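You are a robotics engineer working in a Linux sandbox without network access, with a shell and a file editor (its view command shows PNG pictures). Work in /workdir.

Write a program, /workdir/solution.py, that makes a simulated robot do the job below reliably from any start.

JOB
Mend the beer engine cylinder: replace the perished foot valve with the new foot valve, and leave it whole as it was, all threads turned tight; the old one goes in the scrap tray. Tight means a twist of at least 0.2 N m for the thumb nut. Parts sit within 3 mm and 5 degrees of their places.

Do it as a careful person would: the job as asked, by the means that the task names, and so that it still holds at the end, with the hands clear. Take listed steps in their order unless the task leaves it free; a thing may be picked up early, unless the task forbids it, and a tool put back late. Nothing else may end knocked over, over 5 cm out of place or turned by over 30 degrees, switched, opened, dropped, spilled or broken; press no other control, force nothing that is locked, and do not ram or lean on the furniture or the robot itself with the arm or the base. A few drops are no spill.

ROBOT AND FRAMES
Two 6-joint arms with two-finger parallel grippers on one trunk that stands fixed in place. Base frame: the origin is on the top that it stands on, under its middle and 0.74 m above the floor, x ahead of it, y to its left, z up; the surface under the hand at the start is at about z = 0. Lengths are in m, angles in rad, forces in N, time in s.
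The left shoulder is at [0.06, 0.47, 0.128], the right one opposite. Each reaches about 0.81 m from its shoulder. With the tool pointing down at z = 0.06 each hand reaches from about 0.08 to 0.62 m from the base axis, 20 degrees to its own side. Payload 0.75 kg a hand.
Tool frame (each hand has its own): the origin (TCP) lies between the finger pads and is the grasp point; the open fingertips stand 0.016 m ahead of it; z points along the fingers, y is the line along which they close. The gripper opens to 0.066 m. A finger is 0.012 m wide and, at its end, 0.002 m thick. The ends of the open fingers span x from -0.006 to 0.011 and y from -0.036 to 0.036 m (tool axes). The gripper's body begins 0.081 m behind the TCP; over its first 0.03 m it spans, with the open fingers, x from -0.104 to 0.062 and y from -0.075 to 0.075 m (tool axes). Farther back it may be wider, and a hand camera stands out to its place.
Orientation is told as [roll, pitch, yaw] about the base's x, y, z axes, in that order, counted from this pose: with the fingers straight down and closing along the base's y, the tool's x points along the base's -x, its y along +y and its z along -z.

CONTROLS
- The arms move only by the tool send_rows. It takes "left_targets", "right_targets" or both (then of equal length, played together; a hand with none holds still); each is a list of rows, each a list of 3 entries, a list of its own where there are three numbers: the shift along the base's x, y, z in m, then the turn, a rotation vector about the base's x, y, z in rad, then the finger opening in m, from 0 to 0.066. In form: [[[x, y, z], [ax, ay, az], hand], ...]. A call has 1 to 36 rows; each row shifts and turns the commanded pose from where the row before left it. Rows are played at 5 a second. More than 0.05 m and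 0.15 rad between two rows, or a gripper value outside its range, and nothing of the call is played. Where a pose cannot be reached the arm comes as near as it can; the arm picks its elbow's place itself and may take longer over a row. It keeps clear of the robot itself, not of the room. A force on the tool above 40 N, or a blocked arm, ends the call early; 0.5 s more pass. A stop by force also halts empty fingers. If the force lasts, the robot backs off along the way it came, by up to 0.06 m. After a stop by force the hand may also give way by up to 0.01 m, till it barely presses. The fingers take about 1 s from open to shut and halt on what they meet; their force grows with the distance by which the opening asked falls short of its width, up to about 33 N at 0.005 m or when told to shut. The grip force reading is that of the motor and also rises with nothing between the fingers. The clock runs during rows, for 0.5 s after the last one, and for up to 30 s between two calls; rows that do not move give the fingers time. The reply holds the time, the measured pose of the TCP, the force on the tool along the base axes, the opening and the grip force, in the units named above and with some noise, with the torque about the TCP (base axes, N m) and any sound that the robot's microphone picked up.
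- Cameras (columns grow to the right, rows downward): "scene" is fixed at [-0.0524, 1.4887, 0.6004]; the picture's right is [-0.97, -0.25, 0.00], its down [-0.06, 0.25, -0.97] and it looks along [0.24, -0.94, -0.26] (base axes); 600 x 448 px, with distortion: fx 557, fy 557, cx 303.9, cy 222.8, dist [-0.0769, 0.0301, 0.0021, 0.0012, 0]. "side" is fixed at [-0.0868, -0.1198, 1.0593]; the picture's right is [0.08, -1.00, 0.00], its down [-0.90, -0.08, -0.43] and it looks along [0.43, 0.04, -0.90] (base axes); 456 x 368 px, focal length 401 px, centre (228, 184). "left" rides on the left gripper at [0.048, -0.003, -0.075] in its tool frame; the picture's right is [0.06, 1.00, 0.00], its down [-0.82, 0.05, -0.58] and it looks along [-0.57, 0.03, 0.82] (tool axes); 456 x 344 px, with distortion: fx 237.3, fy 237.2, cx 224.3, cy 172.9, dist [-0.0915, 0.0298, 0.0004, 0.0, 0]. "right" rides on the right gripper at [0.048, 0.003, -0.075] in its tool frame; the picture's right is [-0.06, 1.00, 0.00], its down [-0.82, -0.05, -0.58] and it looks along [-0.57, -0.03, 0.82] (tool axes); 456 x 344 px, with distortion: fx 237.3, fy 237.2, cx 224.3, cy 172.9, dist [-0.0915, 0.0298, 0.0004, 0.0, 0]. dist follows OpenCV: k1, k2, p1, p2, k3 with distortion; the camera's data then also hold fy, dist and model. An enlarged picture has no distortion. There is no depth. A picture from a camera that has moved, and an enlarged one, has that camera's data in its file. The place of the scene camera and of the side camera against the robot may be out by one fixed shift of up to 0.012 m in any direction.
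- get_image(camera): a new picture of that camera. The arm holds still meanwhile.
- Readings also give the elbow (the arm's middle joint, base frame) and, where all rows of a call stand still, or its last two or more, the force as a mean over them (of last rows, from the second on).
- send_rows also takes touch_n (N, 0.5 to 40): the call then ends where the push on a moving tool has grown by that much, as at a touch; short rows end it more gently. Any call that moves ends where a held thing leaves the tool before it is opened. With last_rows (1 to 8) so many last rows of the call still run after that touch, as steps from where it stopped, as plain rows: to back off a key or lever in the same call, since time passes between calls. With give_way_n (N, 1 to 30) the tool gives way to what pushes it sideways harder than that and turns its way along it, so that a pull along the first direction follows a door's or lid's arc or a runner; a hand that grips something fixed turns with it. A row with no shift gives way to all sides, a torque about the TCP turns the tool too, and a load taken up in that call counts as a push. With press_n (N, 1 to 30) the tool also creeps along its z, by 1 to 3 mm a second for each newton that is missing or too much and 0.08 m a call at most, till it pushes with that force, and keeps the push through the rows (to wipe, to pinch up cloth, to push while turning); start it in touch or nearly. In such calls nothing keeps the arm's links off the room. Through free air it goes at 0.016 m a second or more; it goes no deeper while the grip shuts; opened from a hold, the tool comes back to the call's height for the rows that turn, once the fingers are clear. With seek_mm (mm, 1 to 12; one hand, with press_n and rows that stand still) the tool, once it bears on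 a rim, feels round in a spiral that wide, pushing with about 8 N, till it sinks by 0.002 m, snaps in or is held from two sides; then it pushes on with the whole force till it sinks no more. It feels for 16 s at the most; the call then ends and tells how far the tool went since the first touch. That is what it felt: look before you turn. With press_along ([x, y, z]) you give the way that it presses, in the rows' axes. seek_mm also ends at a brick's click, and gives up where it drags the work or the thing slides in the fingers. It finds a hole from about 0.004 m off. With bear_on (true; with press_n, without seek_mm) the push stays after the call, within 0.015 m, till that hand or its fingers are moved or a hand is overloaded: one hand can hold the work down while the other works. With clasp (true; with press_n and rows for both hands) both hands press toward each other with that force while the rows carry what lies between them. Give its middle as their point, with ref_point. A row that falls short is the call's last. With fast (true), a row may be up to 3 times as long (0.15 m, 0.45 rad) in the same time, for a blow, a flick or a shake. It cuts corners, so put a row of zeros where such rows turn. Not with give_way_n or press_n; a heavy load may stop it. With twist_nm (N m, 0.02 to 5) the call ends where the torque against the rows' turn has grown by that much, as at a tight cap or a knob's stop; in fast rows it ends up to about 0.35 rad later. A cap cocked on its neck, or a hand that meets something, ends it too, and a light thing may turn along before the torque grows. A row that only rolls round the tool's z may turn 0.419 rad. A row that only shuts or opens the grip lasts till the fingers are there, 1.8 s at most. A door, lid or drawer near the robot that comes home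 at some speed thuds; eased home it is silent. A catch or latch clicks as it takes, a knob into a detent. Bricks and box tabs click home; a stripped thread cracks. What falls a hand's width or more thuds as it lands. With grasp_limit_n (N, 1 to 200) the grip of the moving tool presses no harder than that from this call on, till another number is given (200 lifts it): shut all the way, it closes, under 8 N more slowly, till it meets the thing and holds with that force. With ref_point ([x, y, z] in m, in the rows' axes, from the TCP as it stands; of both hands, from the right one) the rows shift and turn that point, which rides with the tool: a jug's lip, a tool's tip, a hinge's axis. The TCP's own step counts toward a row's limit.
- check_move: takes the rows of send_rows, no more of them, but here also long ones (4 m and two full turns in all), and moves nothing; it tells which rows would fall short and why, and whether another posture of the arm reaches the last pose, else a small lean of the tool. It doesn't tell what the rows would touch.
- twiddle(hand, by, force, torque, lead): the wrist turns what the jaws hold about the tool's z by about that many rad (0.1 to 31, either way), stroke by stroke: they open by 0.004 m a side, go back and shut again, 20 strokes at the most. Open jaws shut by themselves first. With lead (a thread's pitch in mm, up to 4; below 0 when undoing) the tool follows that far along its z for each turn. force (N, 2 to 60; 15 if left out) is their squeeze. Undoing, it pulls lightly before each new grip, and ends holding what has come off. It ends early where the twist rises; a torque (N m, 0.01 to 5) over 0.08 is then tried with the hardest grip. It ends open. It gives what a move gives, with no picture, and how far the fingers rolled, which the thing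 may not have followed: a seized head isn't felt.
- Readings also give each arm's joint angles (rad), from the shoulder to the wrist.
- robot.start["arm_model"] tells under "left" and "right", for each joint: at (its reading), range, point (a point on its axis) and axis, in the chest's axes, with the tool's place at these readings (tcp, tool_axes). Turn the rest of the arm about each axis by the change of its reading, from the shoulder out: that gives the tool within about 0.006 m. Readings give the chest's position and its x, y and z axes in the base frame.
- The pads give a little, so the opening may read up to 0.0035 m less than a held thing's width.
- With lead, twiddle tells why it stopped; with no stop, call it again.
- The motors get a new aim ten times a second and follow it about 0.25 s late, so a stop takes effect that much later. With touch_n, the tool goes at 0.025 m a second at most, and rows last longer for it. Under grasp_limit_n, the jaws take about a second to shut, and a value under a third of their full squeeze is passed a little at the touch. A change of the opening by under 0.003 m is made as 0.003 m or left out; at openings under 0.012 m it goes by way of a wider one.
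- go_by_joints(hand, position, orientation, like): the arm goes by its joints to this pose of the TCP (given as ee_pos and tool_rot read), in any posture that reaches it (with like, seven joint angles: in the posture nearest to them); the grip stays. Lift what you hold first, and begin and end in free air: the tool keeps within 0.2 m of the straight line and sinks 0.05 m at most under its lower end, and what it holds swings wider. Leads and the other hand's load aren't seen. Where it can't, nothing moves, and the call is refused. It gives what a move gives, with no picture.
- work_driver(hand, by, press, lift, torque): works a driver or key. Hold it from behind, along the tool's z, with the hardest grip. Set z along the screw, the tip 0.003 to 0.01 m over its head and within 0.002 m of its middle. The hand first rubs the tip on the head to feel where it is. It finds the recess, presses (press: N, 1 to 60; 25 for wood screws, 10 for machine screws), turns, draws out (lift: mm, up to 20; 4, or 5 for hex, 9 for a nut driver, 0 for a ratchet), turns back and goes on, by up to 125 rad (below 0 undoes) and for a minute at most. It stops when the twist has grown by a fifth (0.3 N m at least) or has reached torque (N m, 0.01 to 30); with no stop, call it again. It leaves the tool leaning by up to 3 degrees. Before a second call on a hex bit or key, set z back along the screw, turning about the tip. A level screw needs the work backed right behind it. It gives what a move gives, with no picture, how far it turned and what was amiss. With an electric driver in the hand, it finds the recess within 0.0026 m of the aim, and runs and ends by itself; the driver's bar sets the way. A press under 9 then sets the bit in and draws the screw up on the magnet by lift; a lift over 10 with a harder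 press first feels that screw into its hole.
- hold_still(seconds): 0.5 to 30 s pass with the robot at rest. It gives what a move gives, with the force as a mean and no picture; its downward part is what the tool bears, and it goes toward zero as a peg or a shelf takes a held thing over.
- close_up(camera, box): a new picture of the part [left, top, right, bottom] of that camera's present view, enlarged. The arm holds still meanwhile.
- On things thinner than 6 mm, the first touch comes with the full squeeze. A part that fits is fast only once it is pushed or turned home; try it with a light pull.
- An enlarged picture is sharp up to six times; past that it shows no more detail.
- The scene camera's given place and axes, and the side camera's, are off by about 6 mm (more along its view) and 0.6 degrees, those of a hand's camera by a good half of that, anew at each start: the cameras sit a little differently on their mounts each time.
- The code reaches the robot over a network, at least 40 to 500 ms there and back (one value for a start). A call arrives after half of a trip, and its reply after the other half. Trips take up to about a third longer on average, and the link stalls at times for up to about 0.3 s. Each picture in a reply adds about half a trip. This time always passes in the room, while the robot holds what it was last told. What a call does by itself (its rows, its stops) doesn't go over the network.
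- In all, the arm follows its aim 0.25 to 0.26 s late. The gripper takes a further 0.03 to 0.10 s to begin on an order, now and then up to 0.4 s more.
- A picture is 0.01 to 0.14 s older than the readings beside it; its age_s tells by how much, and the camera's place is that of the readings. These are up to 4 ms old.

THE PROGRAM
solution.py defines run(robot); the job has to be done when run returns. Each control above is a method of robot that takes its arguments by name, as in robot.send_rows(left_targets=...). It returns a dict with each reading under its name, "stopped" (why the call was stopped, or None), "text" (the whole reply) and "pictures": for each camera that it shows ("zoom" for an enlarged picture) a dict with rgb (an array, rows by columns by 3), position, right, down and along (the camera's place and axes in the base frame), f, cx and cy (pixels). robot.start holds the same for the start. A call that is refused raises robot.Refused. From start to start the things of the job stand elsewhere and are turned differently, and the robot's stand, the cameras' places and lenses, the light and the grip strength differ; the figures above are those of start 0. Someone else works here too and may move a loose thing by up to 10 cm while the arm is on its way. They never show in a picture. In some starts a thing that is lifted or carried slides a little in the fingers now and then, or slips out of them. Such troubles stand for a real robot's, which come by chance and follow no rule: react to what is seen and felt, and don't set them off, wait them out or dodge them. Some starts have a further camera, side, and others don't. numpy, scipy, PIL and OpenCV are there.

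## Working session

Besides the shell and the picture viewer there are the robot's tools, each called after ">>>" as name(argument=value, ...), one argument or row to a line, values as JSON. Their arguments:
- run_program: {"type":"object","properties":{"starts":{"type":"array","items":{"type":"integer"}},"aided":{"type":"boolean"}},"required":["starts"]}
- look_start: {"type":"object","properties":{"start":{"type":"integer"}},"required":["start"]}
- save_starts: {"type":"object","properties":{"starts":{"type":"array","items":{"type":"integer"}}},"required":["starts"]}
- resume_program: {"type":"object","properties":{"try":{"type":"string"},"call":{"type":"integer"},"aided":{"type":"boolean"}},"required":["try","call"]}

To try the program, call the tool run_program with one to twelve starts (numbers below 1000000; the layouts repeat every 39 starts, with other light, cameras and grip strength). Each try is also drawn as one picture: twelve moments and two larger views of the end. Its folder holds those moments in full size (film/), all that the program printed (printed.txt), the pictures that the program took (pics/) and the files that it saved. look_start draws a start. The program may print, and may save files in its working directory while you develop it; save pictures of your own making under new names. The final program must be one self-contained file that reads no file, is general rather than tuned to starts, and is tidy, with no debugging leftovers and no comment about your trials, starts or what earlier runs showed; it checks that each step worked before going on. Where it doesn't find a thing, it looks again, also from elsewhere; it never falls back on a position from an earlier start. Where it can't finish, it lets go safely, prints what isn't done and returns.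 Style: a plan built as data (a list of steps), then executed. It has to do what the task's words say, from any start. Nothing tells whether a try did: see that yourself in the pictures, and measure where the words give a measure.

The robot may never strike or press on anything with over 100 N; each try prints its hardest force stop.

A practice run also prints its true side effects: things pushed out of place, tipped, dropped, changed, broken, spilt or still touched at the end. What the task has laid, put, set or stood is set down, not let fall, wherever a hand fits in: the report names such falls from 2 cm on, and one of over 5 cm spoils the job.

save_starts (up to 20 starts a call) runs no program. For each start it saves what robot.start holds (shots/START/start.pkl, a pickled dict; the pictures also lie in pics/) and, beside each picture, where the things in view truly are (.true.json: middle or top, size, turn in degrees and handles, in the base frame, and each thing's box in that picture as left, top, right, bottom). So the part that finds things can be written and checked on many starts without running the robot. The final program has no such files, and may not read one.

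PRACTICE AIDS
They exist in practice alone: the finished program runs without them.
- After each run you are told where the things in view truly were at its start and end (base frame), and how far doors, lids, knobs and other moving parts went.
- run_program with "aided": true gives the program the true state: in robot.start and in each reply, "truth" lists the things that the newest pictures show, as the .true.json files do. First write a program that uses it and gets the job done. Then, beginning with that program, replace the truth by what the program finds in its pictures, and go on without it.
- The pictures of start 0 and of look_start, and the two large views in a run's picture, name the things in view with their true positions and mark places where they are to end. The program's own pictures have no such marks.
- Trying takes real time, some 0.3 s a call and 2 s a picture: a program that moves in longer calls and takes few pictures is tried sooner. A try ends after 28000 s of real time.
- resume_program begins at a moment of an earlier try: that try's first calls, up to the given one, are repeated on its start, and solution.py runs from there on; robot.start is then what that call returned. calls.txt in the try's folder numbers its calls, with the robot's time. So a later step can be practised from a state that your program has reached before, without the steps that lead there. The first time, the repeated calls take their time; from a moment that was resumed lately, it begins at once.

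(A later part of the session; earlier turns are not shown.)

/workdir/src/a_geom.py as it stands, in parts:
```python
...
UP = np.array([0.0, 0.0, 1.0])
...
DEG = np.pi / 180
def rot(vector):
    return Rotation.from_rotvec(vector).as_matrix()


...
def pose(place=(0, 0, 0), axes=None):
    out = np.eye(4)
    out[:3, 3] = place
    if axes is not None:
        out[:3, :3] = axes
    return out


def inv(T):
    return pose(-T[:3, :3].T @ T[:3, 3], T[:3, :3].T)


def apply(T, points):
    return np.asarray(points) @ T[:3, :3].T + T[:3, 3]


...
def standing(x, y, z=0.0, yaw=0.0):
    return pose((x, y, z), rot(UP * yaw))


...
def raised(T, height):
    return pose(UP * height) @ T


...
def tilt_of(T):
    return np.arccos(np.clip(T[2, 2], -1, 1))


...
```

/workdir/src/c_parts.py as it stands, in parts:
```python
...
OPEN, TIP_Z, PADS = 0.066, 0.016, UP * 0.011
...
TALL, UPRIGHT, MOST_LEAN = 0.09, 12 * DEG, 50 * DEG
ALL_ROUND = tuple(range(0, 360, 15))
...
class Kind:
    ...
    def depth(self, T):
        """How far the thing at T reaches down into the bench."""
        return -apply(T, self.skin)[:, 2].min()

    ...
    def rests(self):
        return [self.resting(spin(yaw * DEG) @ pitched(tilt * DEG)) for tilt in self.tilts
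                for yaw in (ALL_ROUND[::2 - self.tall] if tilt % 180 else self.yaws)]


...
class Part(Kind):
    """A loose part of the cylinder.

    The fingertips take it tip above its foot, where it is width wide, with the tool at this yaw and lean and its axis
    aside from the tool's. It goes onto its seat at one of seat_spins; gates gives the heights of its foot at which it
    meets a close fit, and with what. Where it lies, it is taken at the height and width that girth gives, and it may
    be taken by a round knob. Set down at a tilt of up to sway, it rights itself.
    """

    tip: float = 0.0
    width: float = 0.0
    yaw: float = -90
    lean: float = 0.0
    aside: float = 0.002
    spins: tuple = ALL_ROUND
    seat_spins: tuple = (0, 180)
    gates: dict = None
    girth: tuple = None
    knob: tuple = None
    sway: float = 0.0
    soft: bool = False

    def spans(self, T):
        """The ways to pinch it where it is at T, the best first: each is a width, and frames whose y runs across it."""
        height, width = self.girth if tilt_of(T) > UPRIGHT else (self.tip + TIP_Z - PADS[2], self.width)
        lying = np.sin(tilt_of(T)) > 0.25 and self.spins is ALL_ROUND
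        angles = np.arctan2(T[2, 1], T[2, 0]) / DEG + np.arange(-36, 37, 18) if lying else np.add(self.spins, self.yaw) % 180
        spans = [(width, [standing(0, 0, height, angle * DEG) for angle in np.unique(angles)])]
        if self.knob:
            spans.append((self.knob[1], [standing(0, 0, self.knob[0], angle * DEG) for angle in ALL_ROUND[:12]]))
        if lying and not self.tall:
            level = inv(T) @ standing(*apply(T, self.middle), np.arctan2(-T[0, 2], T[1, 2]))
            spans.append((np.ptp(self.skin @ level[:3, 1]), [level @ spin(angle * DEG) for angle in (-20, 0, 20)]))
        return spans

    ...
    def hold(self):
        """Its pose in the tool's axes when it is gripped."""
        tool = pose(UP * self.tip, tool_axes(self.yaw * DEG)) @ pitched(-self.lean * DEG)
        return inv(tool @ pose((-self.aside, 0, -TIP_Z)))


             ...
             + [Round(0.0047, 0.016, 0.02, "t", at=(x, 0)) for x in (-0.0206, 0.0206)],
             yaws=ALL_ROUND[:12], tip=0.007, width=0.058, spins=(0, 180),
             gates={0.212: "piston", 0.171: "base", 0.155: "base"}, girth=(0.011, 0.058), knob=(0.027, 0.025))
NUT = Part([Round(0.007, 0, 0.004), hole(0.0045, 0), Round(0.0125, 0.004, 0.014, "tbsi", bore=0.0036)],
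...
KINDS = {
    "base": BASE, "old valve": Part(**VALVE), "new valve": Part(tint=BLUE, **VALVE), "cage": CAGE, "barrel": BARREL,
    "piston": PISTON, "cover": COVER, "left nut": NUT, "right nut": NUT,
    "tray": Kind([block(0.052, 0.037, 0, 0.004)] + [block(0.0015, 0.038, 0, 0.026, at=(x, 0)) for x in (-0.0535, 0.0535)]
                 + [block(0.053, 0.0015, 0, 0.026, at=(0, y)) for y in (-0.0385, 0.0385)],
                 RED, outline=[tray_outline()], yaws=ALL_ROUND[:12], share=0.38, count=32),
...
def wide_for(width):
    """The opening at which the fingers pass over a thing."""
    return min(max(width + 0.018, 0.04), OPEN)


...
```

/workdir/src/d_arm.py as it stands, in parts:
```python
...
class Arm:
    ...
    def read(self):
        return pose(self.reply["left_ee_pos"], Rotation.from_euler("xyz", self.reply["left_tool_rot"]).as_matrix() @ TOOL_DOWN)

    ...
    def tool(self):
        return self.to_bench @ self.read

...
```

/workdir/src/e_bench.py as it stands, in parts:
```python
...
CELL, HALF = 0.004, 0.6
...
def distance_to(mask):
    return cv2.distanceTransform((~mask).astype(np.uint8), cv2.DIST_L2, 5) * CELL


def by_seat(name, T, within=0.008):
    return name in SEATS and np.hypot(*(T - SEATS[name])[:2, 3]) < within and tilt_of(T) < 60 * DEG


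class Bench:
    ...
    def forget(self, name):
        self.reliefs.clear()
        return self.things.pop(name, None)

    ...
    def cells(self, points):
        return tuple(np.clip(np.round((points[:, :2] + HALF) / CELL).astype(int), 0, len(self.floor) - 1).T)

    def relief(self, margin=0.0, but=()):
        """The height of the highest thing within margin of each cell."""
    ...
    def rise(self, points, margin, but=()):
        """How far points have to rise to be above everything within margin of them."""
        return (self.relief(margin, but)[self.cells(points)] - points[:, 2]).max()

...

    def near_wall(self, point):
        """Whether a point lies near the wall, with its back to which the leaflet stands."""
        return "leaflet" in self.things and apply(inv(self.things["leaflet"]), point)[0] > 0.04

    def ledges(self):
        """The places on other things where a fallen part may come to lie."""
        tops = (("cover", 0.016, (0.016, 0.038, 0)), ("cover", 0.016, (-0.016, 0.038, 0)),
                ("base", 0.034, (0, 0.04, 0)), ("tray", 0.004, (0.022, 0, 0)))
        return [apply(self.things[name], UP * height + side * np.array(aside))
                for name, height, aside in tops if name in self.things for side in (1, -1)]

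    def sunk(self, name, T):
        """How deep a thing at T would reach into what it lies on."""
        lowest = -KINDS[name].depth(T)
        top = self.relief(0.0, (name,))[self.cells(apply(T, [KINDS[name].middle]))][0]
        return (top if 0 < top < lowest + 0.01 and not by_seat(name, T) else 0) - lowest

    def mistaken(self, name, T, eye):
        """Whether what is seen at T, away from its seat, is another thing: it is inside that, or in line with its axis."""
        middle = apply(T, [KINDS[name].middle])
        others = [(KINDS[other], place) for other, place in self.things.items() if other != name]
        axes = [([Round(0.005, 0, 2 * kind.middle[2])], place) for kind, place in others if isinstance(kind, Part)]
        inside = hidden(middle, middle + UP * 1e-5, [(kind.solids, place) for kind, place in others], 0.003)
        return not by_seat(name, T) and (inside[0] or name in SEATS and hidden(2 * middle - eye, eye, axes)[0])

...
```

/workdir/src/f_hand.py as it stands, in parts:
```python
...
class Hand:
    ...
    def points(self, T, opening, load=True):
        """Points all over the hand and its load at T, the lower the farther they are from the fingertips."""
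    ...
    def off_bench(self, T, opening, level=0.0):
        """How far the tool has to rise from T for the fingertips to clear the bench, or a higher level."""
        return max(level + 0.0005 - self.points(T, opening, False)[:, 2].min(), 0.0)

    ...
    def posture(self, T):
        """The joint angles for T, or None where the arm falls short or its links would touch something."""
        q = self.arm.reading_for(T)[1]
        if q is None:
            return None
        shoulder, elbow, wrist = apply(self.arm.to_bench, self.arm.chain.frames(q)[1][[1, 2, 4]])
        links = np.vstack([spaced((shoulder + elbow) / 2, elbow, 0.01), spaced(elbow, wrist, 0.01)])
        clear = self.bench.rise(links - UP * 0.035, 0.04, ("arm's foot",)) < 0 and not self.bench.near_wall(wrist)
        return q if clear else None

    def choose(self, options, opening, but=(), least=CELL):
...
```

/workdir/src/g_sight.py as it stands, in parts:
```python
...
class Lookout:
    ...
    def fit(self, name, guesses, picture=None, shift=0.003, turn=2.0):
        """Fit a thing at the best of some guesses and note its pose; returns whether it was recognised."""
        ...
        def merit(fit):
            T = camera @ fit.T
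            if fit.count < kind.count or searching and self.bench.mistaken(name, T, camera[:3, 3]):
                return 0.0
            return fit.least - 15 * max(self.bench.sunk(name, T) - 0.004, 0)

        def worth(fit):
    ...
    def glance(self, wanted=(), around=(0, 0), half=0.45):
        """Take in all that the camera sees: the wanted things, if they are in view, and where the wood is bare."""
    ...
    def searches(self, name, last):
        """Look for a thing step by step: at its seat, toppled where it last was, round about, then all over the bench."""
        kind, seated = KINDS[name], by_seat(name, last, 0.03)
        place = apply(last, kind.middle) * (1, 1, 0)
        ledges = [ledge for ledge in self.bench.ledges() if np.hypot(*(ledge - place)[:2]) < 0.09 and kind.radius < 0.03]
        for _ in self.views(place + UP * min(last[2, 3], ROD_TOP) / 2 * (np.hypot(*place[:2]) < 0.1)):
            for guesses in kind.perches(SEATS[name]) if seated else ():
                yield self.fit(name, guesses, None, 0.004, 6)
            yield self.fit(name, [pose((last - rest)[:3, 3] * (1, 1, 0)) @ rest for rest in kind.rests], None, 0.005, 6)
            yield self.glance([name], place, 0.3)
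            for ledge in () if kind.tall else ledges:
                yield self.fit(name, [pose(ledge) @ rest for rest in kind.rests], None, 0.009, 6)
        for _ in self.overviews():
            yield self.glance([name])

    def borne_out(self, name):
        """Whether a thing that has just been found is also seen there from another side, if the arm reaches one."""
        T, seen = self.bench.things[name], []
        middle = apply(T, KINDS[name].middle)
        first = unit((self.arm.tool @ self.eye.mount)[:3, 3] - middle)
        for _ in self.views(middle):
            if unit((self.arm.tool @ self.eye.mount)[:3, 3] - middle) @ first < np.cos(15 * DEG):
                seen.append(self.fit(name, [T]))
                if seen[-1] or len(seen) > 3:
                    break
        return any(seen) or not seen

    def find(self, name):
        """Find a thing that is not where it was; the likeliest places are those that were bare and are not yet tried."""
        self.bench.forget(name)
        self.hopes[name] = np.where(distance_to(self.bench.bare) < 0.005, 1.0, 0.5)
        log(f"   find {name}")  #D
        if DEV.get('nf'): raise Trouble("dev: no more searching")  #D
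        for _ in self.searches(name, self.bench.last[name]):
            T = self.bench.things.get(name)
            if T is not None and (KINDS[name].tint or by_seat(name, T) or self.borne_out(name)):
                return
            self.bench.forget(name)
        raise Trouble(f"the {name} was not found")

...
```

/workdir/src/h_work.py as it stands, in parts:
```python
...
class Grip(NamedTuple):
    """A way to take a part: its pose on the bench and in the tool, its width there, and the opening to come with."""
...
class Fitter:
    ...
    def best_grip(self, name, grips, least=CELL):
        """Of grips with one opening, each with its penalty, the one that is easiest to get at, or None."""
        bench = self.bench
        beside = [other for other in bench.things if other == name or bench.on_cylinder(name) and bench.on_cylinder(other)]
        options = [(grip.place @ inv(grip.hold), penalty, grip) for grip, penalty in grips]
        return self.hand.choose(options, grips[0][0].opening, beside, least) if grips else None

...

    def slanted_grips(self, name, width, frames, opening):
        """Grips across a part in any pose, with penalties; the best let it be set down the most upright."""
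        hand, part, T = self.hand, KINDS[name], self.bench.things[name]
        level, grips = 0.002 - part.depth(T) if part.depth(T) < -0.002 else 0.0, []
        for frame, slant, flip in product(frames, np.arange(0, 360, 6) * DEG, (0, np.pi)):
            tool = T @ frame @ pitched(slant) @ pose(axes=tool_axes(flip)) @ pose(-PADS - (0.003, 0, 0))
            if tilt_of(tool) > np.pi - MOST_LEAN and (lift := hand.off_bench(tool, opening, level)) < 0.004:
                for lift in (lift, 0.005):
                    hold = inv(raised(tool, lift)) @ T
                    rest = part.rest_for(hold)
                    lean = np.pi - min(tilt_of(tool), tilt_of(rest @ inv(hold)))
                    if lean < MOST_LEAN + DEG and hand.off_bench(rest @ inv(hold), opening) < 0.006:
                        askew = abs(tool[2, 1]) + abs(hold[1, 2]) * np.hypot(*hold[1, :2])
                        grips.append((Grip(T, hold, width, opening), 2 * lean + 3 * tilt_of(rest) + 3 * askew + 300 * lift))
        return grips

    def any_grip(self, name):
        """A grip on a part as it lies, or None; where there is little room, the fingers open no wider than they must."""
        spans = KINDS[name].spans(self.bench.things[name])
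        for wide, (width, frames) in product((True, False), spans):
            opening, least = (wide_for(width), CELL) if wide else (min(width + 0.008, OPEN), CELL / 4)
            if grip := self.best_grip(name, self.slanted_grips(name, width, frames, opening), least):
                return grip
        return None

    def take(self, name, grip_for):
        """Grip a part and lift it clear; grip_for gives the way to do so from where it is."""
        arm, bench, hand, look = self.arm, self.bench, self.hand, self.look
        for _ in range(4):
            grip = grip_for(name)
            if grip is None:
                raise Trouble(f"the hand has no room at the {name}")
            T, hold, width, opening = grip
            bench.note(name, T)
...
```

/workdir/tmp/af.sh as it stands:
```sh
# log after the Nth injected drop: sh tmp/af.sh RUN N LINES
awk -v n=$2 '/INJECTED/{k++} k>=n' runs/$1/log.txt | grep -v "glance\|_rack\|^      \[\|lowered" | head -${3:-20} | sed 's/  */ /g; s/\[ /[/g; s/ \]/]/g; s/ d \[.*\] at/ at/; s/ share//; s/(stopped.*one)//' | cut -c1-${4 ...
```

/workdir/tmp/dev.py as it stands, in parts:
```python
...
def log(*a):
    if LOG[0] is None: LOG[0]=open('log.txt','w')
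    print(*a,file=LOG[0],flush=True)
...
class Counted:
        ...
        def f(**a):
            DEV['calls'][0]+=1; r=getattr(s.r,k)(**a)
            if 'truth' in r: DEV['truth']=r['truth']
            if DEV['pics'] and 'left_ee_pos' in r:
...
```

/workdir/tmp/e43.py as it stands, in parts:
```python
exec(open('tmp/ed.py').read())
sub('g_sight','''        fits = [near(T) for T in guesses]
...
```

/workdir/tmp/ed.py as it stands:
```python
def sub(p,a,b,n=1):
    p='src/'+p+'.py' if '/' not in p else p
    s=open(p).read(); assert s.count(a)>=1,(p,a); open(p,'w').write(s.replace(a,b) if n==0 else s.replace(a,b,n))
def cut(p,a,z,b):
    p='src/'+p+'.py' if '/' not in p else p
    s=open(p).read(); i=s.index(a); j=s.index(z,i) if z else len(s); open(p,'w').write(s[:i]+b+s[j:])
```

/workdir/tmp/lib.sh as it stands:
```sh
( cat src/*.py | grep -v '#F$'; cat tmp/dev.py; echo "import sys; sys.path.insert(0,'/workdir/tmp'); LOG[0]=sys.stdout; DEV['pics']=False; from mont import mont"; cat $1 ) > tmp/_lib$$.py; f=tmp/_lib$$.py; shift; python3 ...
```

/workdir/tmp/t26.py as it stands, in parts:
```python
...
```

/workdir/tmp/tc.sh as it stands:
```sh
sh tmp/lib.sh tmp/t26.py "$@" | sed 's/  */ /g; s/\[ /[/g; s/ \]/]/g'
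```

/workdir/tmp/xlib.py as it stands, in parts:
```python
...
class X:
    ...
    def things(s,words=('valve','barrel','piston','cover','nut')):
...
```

View /workdir/tmp/m.png

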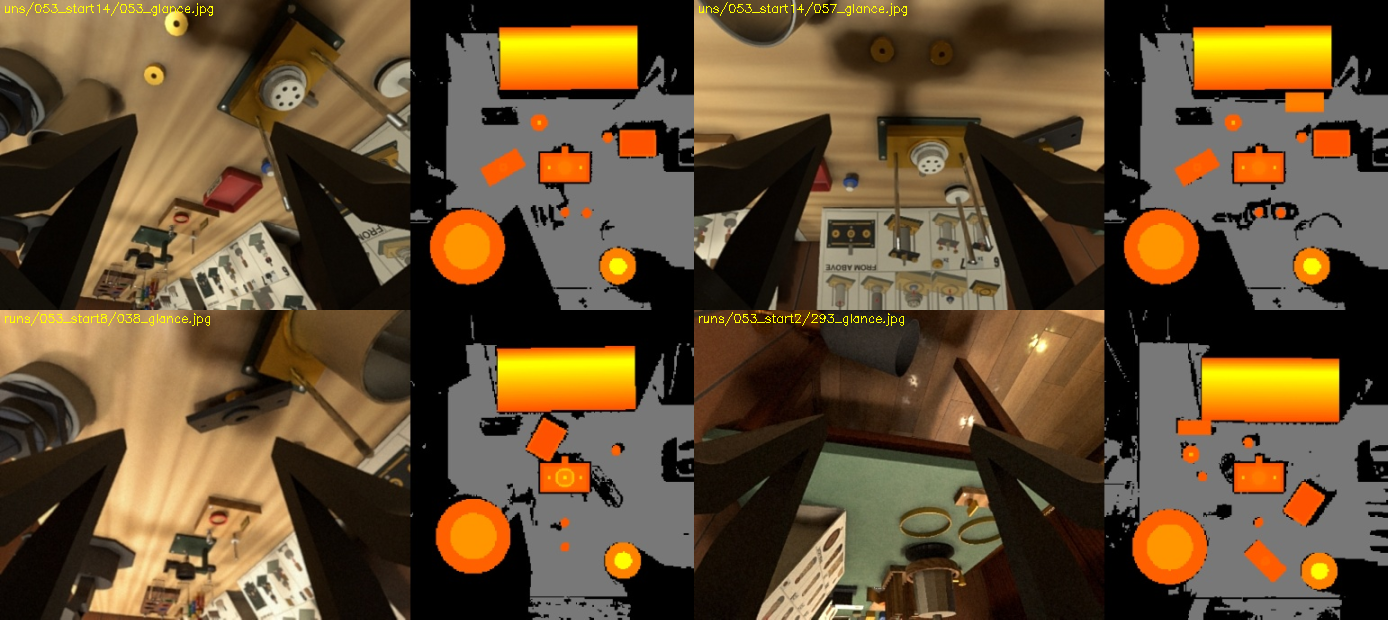

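```bash
cd /workdir && cat > tmp/t52.py <<'EOF'
import sys,glob,re
for d in sorted(sum((glob.glob(a) for a in sys.argv[2:]),[])):
    L=open(d+'/log.txt').read().splitlines()
    for i,l in enumerate(L):
        m=re.match(r'\s+find (.*)',l)
        if not m or not re.search(sys.argv[1],m[1]): continue
        fits=[]
        for x in L[i+1:]:
            k=re.match(r'\s+\[(\d+)_'+m[1].replace(' ','_')+r'\] share \S+/(\S+) n (\d+).* at \[(.*)\] tilt (\S+)',x)
            if k: fits.append(f"{k[1]}:{k[2]}/{k[3]} ({','.join(str(round(float(v))) for v in k[4].split())}) {round(float(k[5]))}")
            elif 'glance' not in x and 'via' not in x and 'FLIP' not in x: break
        if fits: print(d[5:].replace('start',''),m[1],len(fits),' | '.join(fits[-2:]))
EOF
python3 tmp/t52.py 'barrel|piston|cover|cage|old' 'runs/04[01]*' 'runs/05[13]*'; echo; grep -h -A1 "held thing left" runs/04[01]*/log.txt runs/05[13]*/log.txt | grep DROPPED | awk '{print $2,$3}' | sed 's/\[.*//' | sort | uniq -c
```

```text
040_66 old valve 99 241:0.26/121 (8,-305,24) 123 | 242:0.16/101 (21,-294,42) 122
041_391 barrel 1 056:0.64/216 (-2,0,38) 1
051_407 barrel 3 079:0.58/160 (161,63,26) 92 | 081:0.57/240 (159,63,27) 92
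053_12 cover 2 080:0.70/356 (20,139,0) 2 | 081:0.74/436 (19,140,0) 2
053_14 barrel 8 056:0.54/175 (204,-199,43) 90 | 058:0.35/235 (232,-203,68) 91
053_14 barrel 6 070:0.26/90 (441,249,22) 84 | 071:0.48/109 (415,282,41) 95
053_2 barrel 20 068:0.39/228 (136,402,26) 94 | 069:0.39/223 (146,394,27) 90
053_2 barrel 24 107:0.24/230 (191,425,35) 93 | 108:0.36/239 (182,432,28) 91
053_2 barrel 40 154:0.32/228 (183,392,35) 90 | 155:0.37/247 (186,422,35) 92
053_2 barrel 6 166:0.20/213 (19,561,39) 88 | 167:0.53/325 (20,540,26) 87
053_2 barrel 28 201:0.57/223 (157,579,24) 90 | 203:0.37/231 (151,566,24) 90
053_2 barrel 19 226:0.31/262 (150,582,36) 83 | 227:0.41/211 (148,564,30) 88
053_2 barrel 6 237:0.45/137 (146,558,26) 88 | 238:0.22/233 (151,555,31) 88
053_2 barrel 2 242:0.54/74 (146,560,34) 93 | 243:0.46/254 (156,565,41) 99
053_2 barrel 6 250:0.46/137 (150,560,24) 89 | 251:0.22/229 (150,557,30) 92
053_2 barrel 2 255:0.53/73 (149,558,40) 93 | 256:0.42/255 (158,557,45) 99
053_2 barrel 7 264:0.25/217 (153,569,36) 87 | 265:0.53/196 (137,546,18) 89
053_2 barrel 5 270:0.28/246 (160,550,34) 90 | 271:0.40/184 (146,575,52) 91
053_2 barrel 6 281:0.45/87 (147,559,63) 103 | 282:0.36/185 (136,568,65) 101
053_2 barrel 18 304:0.49/104 (131,559,30) 92 | 305:0.31/212 (137,568,42) 90
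053_20 cage 3 077:0.67/451 (116,46,0) 0 | 079:0.49/613 (115,45,-1) 0
053_25 barrel 2 077:0.66/150 (-48,-143,-1) 0 | 078:0.58/248 (-49,-142,-5) 0
053_25 barrel 10 090:0.50/105 (-43,-135,30) 92 | 091:0.73/214 (-44,-138,27) 90
053_26 barrel 6 048:0.45/93 (-215,-51,58) 92 | 049:0.54/201 (-190,-57,43) 89
053_26 barrel 2 067:0.62/150 (-286,-43,2) 0 | 068:0.58/242 (-285,-42,-1) 0
053_26 cage 22 110:0.65/487 (-82,146,0) 0 | 112:0.63/620 (-81,146,1) 0
053_3 piston 7 047:0.46/173 (-140,-51,-1) 4 | 049:0.74/286 (-140,-52,-2) 1
053_3 old valve 81 165:0.62/131 (-46,63,35) 169 | 167:0.39/159 (-50,63,34) 164
053_3 old valve 12 182:0.70/126 (-42,67,33) 149 | 183:0.64/201 (-53,50,0) 31
053_31 piston 2 046:0.48/158 (-95,-95,-1) 2 | 047:0.67/259 (-95,-95,-2) 0
053_31 cage 5 060:0.59/428 (-109,-12,0) 0 | 062:0.66/529 (-110,-12,0) 0
053_35 barrel 23 077:0.66/163 (-183,4,0) 0 | 079:0.61/253 (-182,4,-4) 0
053_35 barrel 4 107:0.50/147 (-22,-34,39) 90 | 108:0.36/116 (-8,-58,44) 90
053_35 barrel 5 117:0.60/175 (-146,-152,27) 90 | 119:0.67/261 (-145,-151,28) 90
053_35 barrel 2 121:0.75/155 (-145,-151,28) 90 | 122:0.78/225 (-146,-151,29) 91
053_6 cover 2 039:0.78/365 (19,193,0) 0 | 040:0.82/416 (18,193,0) 1
053_6 cover 3 089:0.83/317 (20,153,0) 1 | 091:0.73/418 (19,153,-1) 1
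053_8 cover 109 174:0.24/344 (230,-334,24) 4 | 175:0.14/240 (18,-287,-3) 1
053_9 cage 3 074:0.70/520 (-83,66,-1) 0 | 076:0.57/609 (-83,66,-2) 0
053_9 barrel 5 087:0.88/70 (-261,123,29) 90 | 089:0.78/207 (-261,122,28) 89

      3 barrel 
      1 cover 
      8 left nut
      4 right nut
```

```bash
cd /workdir && ls runs/053_start14/film/ | tail -5; sh tmp/tc.sh 053_start14 289 295; grep "STOP" runs/053_start14/log.txt | head -2 | cut -c1-200; python3 - <<'EOF'
import cv2,glob
fs=sorted(glob.glob('/workdir/runs/053_start14/film/*'))
ims=[cv2.imread(f) for f in fs]; print([(f[-14:],i.shape) for f,i in zip(fs,ims)][-4:])
import numpy as np
a=[cv2.resize(ims[k][0:260,230:560],None,fx=2,fy=2,interpolation=cv2.INTER_CUBIC) for k in (0,10)]
g=sorted(glob.glob('/workdir/runs/053_start14/*glance.jpg'))
b=cv2.imread(g[-1])[:,:456]; b=cv2.resize(b,(690,520))
cv2.imwrite('/workdir/tmp/m.png',np.hstack(a+[b]))
EOF
```

```text
07_229s.png
08_285s.png
09_373s.png
10_466s.png
11_570s.png
289 482.8 go/droppi 9 [78.3 270.2 79.8] 11.9 [0.9 -1.5] o 0.0 g 23.2 F [3. 0. -0.] Tz -0.06 q5 0.39 
290 486.0 go/droppi 12 [372.4 278.5 103.3] 29.6 [-13.4 -21.6] o 0.0 g 0.2 F [-6. 0. 0.] Tz 0.76 q5 0.47 STOP
291 487.6 grip/droppi 2 [371.6 278.8 103.] 29.4 [-13.2 -21.3] o 12.0 g 0.1 F [-3. -0. -1.] Tz -0.01 q5 0.47 
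292 489.1 go/droppi 25 [358.6 276.5 112.] 30.5 [-13.6 -15.6] o 49.7 g 0.0 F [-9. -2. 2.] Tz 1.05 q5 0.53 STOP
293 490.7 go/droppi 3 [349.2 274.3 117.] 32.1 [-13.7 -11.1] o 65.7 g 0.1 F [-2. -0. 4.] Tz 0.56 q5 0.58 STOP
294 492.2 go/droppi 3 [338.7 271.3 124.1] 34.1 [-14. -5.6] o 65.7 g 0.1 F [-5. -0. 3.] Tz 0.81 q5 0.66 STOP
295 493.6 go/droppi 3 [334.3 269.5 127.7] 35.2 [-14.2 -2.8] o 65.7 g 0.0 F [-11. 1. -10.] Tz 0.49 q5 0.71 
   STOP stopped in row 12 (left hand): the force on the tool passed its limit at 111 N (the readings are from after the stop); the commanded pose is now the measured one
   STOP stopped in row 4 (left hand): the force on the tool passed its limit at 48 N (the readings are from after the stop); the commanded pose is now the measured one
[('lm/08_285s.png', (400, 640, 3)), ('lm/09_373s.png', (400, 640, 3)), ('lm/10_466s.png', (400, 640, 3)), ('lm/11_570s.png', (400, 640, 3))]
```

View /workdir/tmp/m.png

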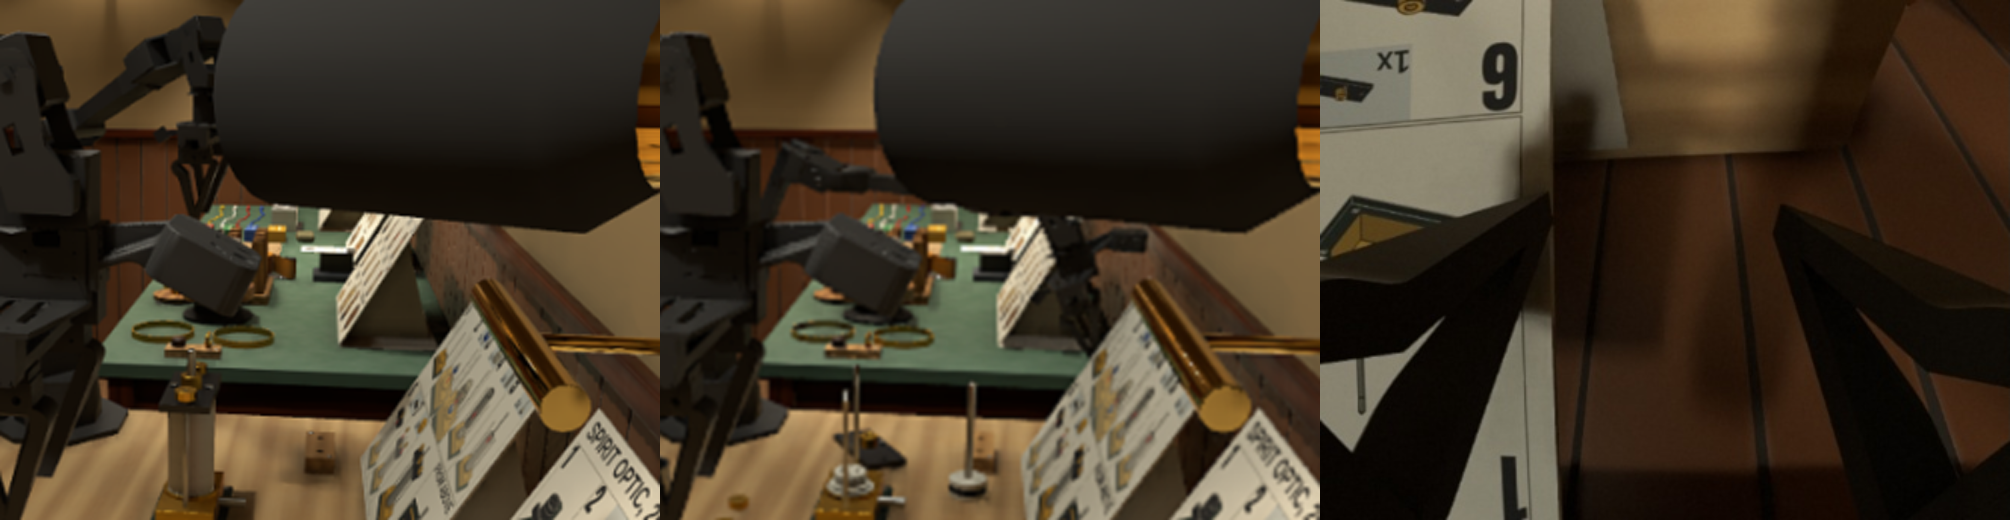

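```bash
cd /workdir && cat > tmp/e44.py <<'EOF'
exec(open('tmp/ed.py').read())
cut('e_bench','    def near_wall(self','    def ledges(self','''    def off_wall(self, points):
        """How far some points keep from the wall, with its back to which the leaflet stands."""
        return 0.0965 - apply(inv(self.things["leaflet"]), points)[:, 0].max() if "leaflet" in self.things else np.inf

    def top(self):
        """The cells of the bench's top as far as it has been seen: those within the wide stretches of bare wood."""
        ahead = apply(inv(self.things["mast"]), self.floor)[..., 0]
        wide = np.argwhere((distance_to(~self.bare) > 0.018) & (ahead > -0.05))
        hull = cv2.fillConvexPoly(np.zeros(self.bare.shape, np.uint8), cv2.convexHull(wide[:, ::-1].astype(np.int32)), 1)
        return distance_to(hull > 0) < 0.02

''')
cut('e_bench','    def sunk(self','    def mistaken(self','''    def sunk(self, name, T):
        """How deep a thing at T would reach into what it lies on."""
        lowest = -KINDS[name].depth(T)
        top = self.relief(0.0, (name,))[self.cells(apply(T, [KINDS[name].middle]))][0]
        return (top if 0 < top < lowest + 0.01 and not by_seat(name, T) else 0) - lowest

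    def aloft(self, name, T):
        """How high a thing at T would float above all that could bear it."""
        return -self.rise(apply(T, KINDS[name].skin), 0.0, (name, "leaflet")) - 0.002

''')
sub('e_bench','("base", 0.034, (0, 0.04, 0))','("base", 0.034, (0, 0.048, 0))')
sub('f_hand','''        clear = self.bench.rise(links - UP * 0.035, 0.04, ("arm's foot",)) < 0 and not self.bench.near_wall(wrist)
        return q if clear else None
''','''        off_wall = min(self.bench.off_wall(links) - 0.03, self.bench.off_wall(self.points(T, OPEN)))
        return q if off_wall > 0.025 and self.bench.rise(links - UP * 0.035, 0.04, ("arm's foot",)) < 0 else None
''')
sub('g_sight','''            return fit.least - 15 * max(self.bench.sunk(name, T) - 0.004, 0)
''','''            return fit.least - 15 * max(self.bench.sunk(name, T) - 0.004, searching * (self.bench.aloft(name, T) - 0.006), 0)
''')
sub('g_sight','''        ledges = [ledge for ledge in self.bench.ledges() if np.hypot(*(ledge - place)[:2]) < 0.09 and kind.radius < 0.03]
''','''        ledges = [ledge for ledge in self.bench.ledges() if np.hypot(*(ledge - place)[:2]) < 0.08 + kind.radius]
''')
sub('g_sight','''            for ledge in () if kind.tall else ledges:
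''','''            for ledge in ledges:
''')
sub('g_sight','''        """Whether a thing that has just been found is also seen there from another side, if the arm reaches one."""
        T, seen = self.bench.things[name], []
        middle = apply(T, KINDS[name].middle)
''','''        """Whether a thing that has just been found is on the bench, and seen from another side too if the arm reaches one."""
        T, seen = self.bench.things[name], []
        middle = apply(T, KINDS[name].middle)
        if not self.bench.top()[self.bench.cells(middle[None])][0]:
            return False
''')
sub('g_sight','seen.append(self.fit(name, [T]))','seen.append(self.fit(name, [T, raised(T, self.bench.sunk(name, T))]))')
sub('g_sight','''the likeliest places are those that were bare and are not yet tried."""
        self.bench.forget(name)
        self.hopes[name] = np.where(distance_to(self.bench.bare) < 0.005, 1.0, 0.5)
''','''the likeliest places are near, were bare and are not yet tried."""
        self.bench.forget(name)
        away = np.linalg.norm((self.bench.floor - self.bench.last[name][:3, 3])[..., :2], axis=-1)
        self.hopes[name] = np.where(distance_to(self.bench.bare) < 0.005, 1.0, 0.5) / np.hypot(1, away / 0.25)
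        self.hopes[name][~self.bench.top()] *= 0.5
''')
sub('c_parts','''             yaws=ALL_ROUND[:12], tip=0.007, width=0.058, spins=(0, 180),
             gates={0.212: "piston", 0.171: "base", 0.155: "base"}, girth=(0.011, 0.058), knob=(0.027, 0.025))''',
'''             yaws=ALL_ROUND[:12], tilts=(0, 90, 136, 180), tip=0.007, width=0.058, spins=(0, 180),
             gates={0.212: "piston", 0.171: "base", 0.155: "base"}, girth=(0.011, 0.058), sway=42,
             handles=((0.025, [standing(0, 0, 0.027, angle * DEG) for angle in ALL_ROUND[:12]]),
                      (0.01, [pose((x, y, 0.011), rot((np.pi / 2, 0, 0))) for x in (-0.022, 0.022) for y in (-0.027, 0.027)])))''')
sub('c_parts','    knob: tuple = None\n','    handles: tuple = ()\n')
sub('c_parts','''Where it lies, it is taken at the height and width that girth gives, and it may
    be taken by a round knob. Set''','''Where it lies, it is taken at the height and width that girth gives, or by one of
    its handles, which are given like spans. Set''')
sub('c_parts','''for angle in np.unique(angles)])]
        if self.knob:
            spans.append((self.knob[1], [standing(0, 0, self.knob[0], angle * DEG) for angle in ALL_ROUND[:12]]))
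''','''for angle in np.unique(angles)]), *self.handles]
''')
sub('c_parts','ALL_ROUND[::2 - self.tall] if tilt % 180','ALL_ROUND[::1 if np.ptp(self.skin, axis=0).max() > TALL else 2] if tilt % 180')
cut('h_work','    def any_grip(self','    def take(self','''    def any_grip(self, name):
        """A grip on a part as it lies, or None.

        Those that bring it more upright come first; where there is little room, the fingers open no wider than they must.
        """
        part, T = KINDS[name], self.bench.things[name]
        for gain, wide, (width, frames) in product((20 * DEG, -np.pi), (True, False), part.spans(T)):
            opening, least = (wide_for(width), CELL) if wide else (min(width + 0.008, OPEN), CELL / 4)
            grips = self.slanted_grips(name, width, frames, opening, max(tilt_of(T) - gain, (part.sway + 1) * DEG))
            if grip := self.best_grip(name, grips, least):
                return grip
        return None

''')
sub('h_work','''    def slanted_grips(self, name, width, frames, opening):
        """Grips across a part in any pose, with penalties; the best let it be set down the most upright."""''',
'''    def slanted_grips(self, name, width, frames, opening, most_tilt):
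        """Grips across a part in any pose from which it can be set down at most_tilt or less, with their penalties."""''')
sub('h_work','''                    if lean < MOST_LEAN + DEG and hand.off_bench(rest @ inv(hold), opening) < 0.006:
                        askew = abs(tool[2, 1]) + abs(hold[1, 2]) * np.hypot(*hold[1, :2])
                        grips.append((Grip(T, hold, width, opening), 2 * lean + 3 * tilt_of(rest) + 3 * askew + 300 * lift))
''','''                    if lean < MOST_LEAN + DEG and tilt_of(rest) < most_tilt and hand.off_bench(rest @ inv(hold), opening) < 0.006:
                        askew = abs(tool[2, 1]) + abs(hold[1, 2]) * np.hypot(*hold[1, :2])
                        penalty = 2 * lean + 3 * tilt_of(rest) + 20 * apply(rest, part.middle)[2] + 3 * askew + 300 * lift
                        grips.append((Grip(T, hold, width, opening), penalty))
''')
EOF
python3 tmp/e44.py; cat tmp/st.py | cut -c1-200; sed -n 1,14p tmp/t48.py | cut -c1-220; sh tmp/af.sh 053_start8 0 400 | grep -A2 "TROUBLE" | head -9 | cut -c1-130
```

```text
class Fake:
    Refused=KeyError
def load_fitter(run,step):
    d=pickle.load(open(f'/workdir/runs/{run}/S{step:02d}.state','rb')); r=Fake(); r.start={**d['start'],'pictures':{'left':d['lens']}}
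    f=Fitter(r); a=f.arm; a.__dict__.update(d['arm']); a.cal.__dict__.update(d['cal'])
    f.bench.things=d['things']; f.bench.last=dict(d['things']); f.bench.bare=d['bare']; f.look.wood=d['wood']; f.look.eye.mounts=d['mounts']; return f
exec(open('/workdir/tmp/st.py').read())
def log(*a): pass
f=load_fitter('041_start400',3); b=f.bench; n='right nut'; tilt=float(sys.argv[1])
spots=[(58,y) for y in(-70,-45,-20,-10,0,10,20,30,45,70)]+[(66,19),(70,0)]+[(-58,y) for y in(-60,-30,0,30,60)]+[(x,s*91) for s in(-1,1) for x in(-30,0,30)]
for x,y in spots:
    b.note(n,pose((x/1e3,y/1e3,0))@NUT.resting(spin(1.0)@pitched(tilt*DEG))); t=time.time()
    r='proper' if f.proper_grip(n) else 'any' if f.any_grip(n) else next((f'slide {mm(w)}' for w in b.ways_out(n,0.05) if f.fingertip_on(n,w) is not None),'NONE')
    print(tilt,x,y,r,round(time.time()-t,1))
TROUBLE the right nut has swung in the fingers t 274.5 call 164 at [-138.9 -68.3 76.4] ['unscrew:1957', 'put_by:1759', 'set_down:1
 choose room 0.028 clutter 0.00 yaw -101.4 lean [-13.9 2.1] at [-215.6 3.3 26.6]
 [029_held] 0.61/0.60 n 196 at [3. -0.1 26.8] tilt 166.5 yaw -42.2
--
TROUBLE the arm was stopped  t 308.1 call 189 at [-81.3 -133. 116.7] ['park:1824', 'put_by:1759', 'set_down:1732', 'travel:1322', 
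 DROPPED cover [-81. -130.5 94.8]
 find cover
--
TROUBLE the cover was not found t 791.6 call 372 at [32.4 -51.2 202.4] ['recover:2061', 'find:1542']
```

```bash
cd /workdir && wc -l src/*.py && cat tmp/mk.sh tmp/final.sh tmp/lib.sh && ls runs | tail -30 && df -h . | tail -1
```

```text
   272 src/a_geom.py
   226 src/b_view.py
   216 src/c_parts.py
   347 src/d_arm.py
   144 src/e_bench.py
   151 src/f_hand.py
   244 src/g_sight.py
   489 src/h_work.py
    52 src/i_plan.py
  2141 total
# dev build: sh tmp/mk.sh 'python lines appended'
( cat src/*.py | grep -v '#F$'; cat tmp/dev.py; echo "$1"; [ -n "$2" ] && cat $2 ) > solution.py; python3 -m py_compile solution.py
cat src/*.py | grep -v '#D$' | sed 's/  #F$//' > solution.py; python3 -m py_compile solution.py
( cat src/*.py | grep -v '#F$'; cat tmp/dev.py; echo "import sys; sys.path.insert(0,'/workdir/tmp'); LOG[0]=sys.stdout; DEV['pics']=False; from mont import mont"; cat $1 ) > tmp/_lib$$.py; f=tmp/_lib$$.py; shift; python3 $f "$@"; rm $f
048_start17
048_start28
048_start32
049_start28
050_start32
051_start403
051_start404
051_start405
051_start406
051_start407
051_start408
051_start409
051_start410
051_start411
051_start412
051_start413
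051_start414
052_start412
053_start12
053_start14
053_start2
053_start20
053_start25
053_start26
053_start3
053_start31
053_start35
053_start6
053_start8
053_start9
/dev/vda        252G  8.0G   74G  10% /
```

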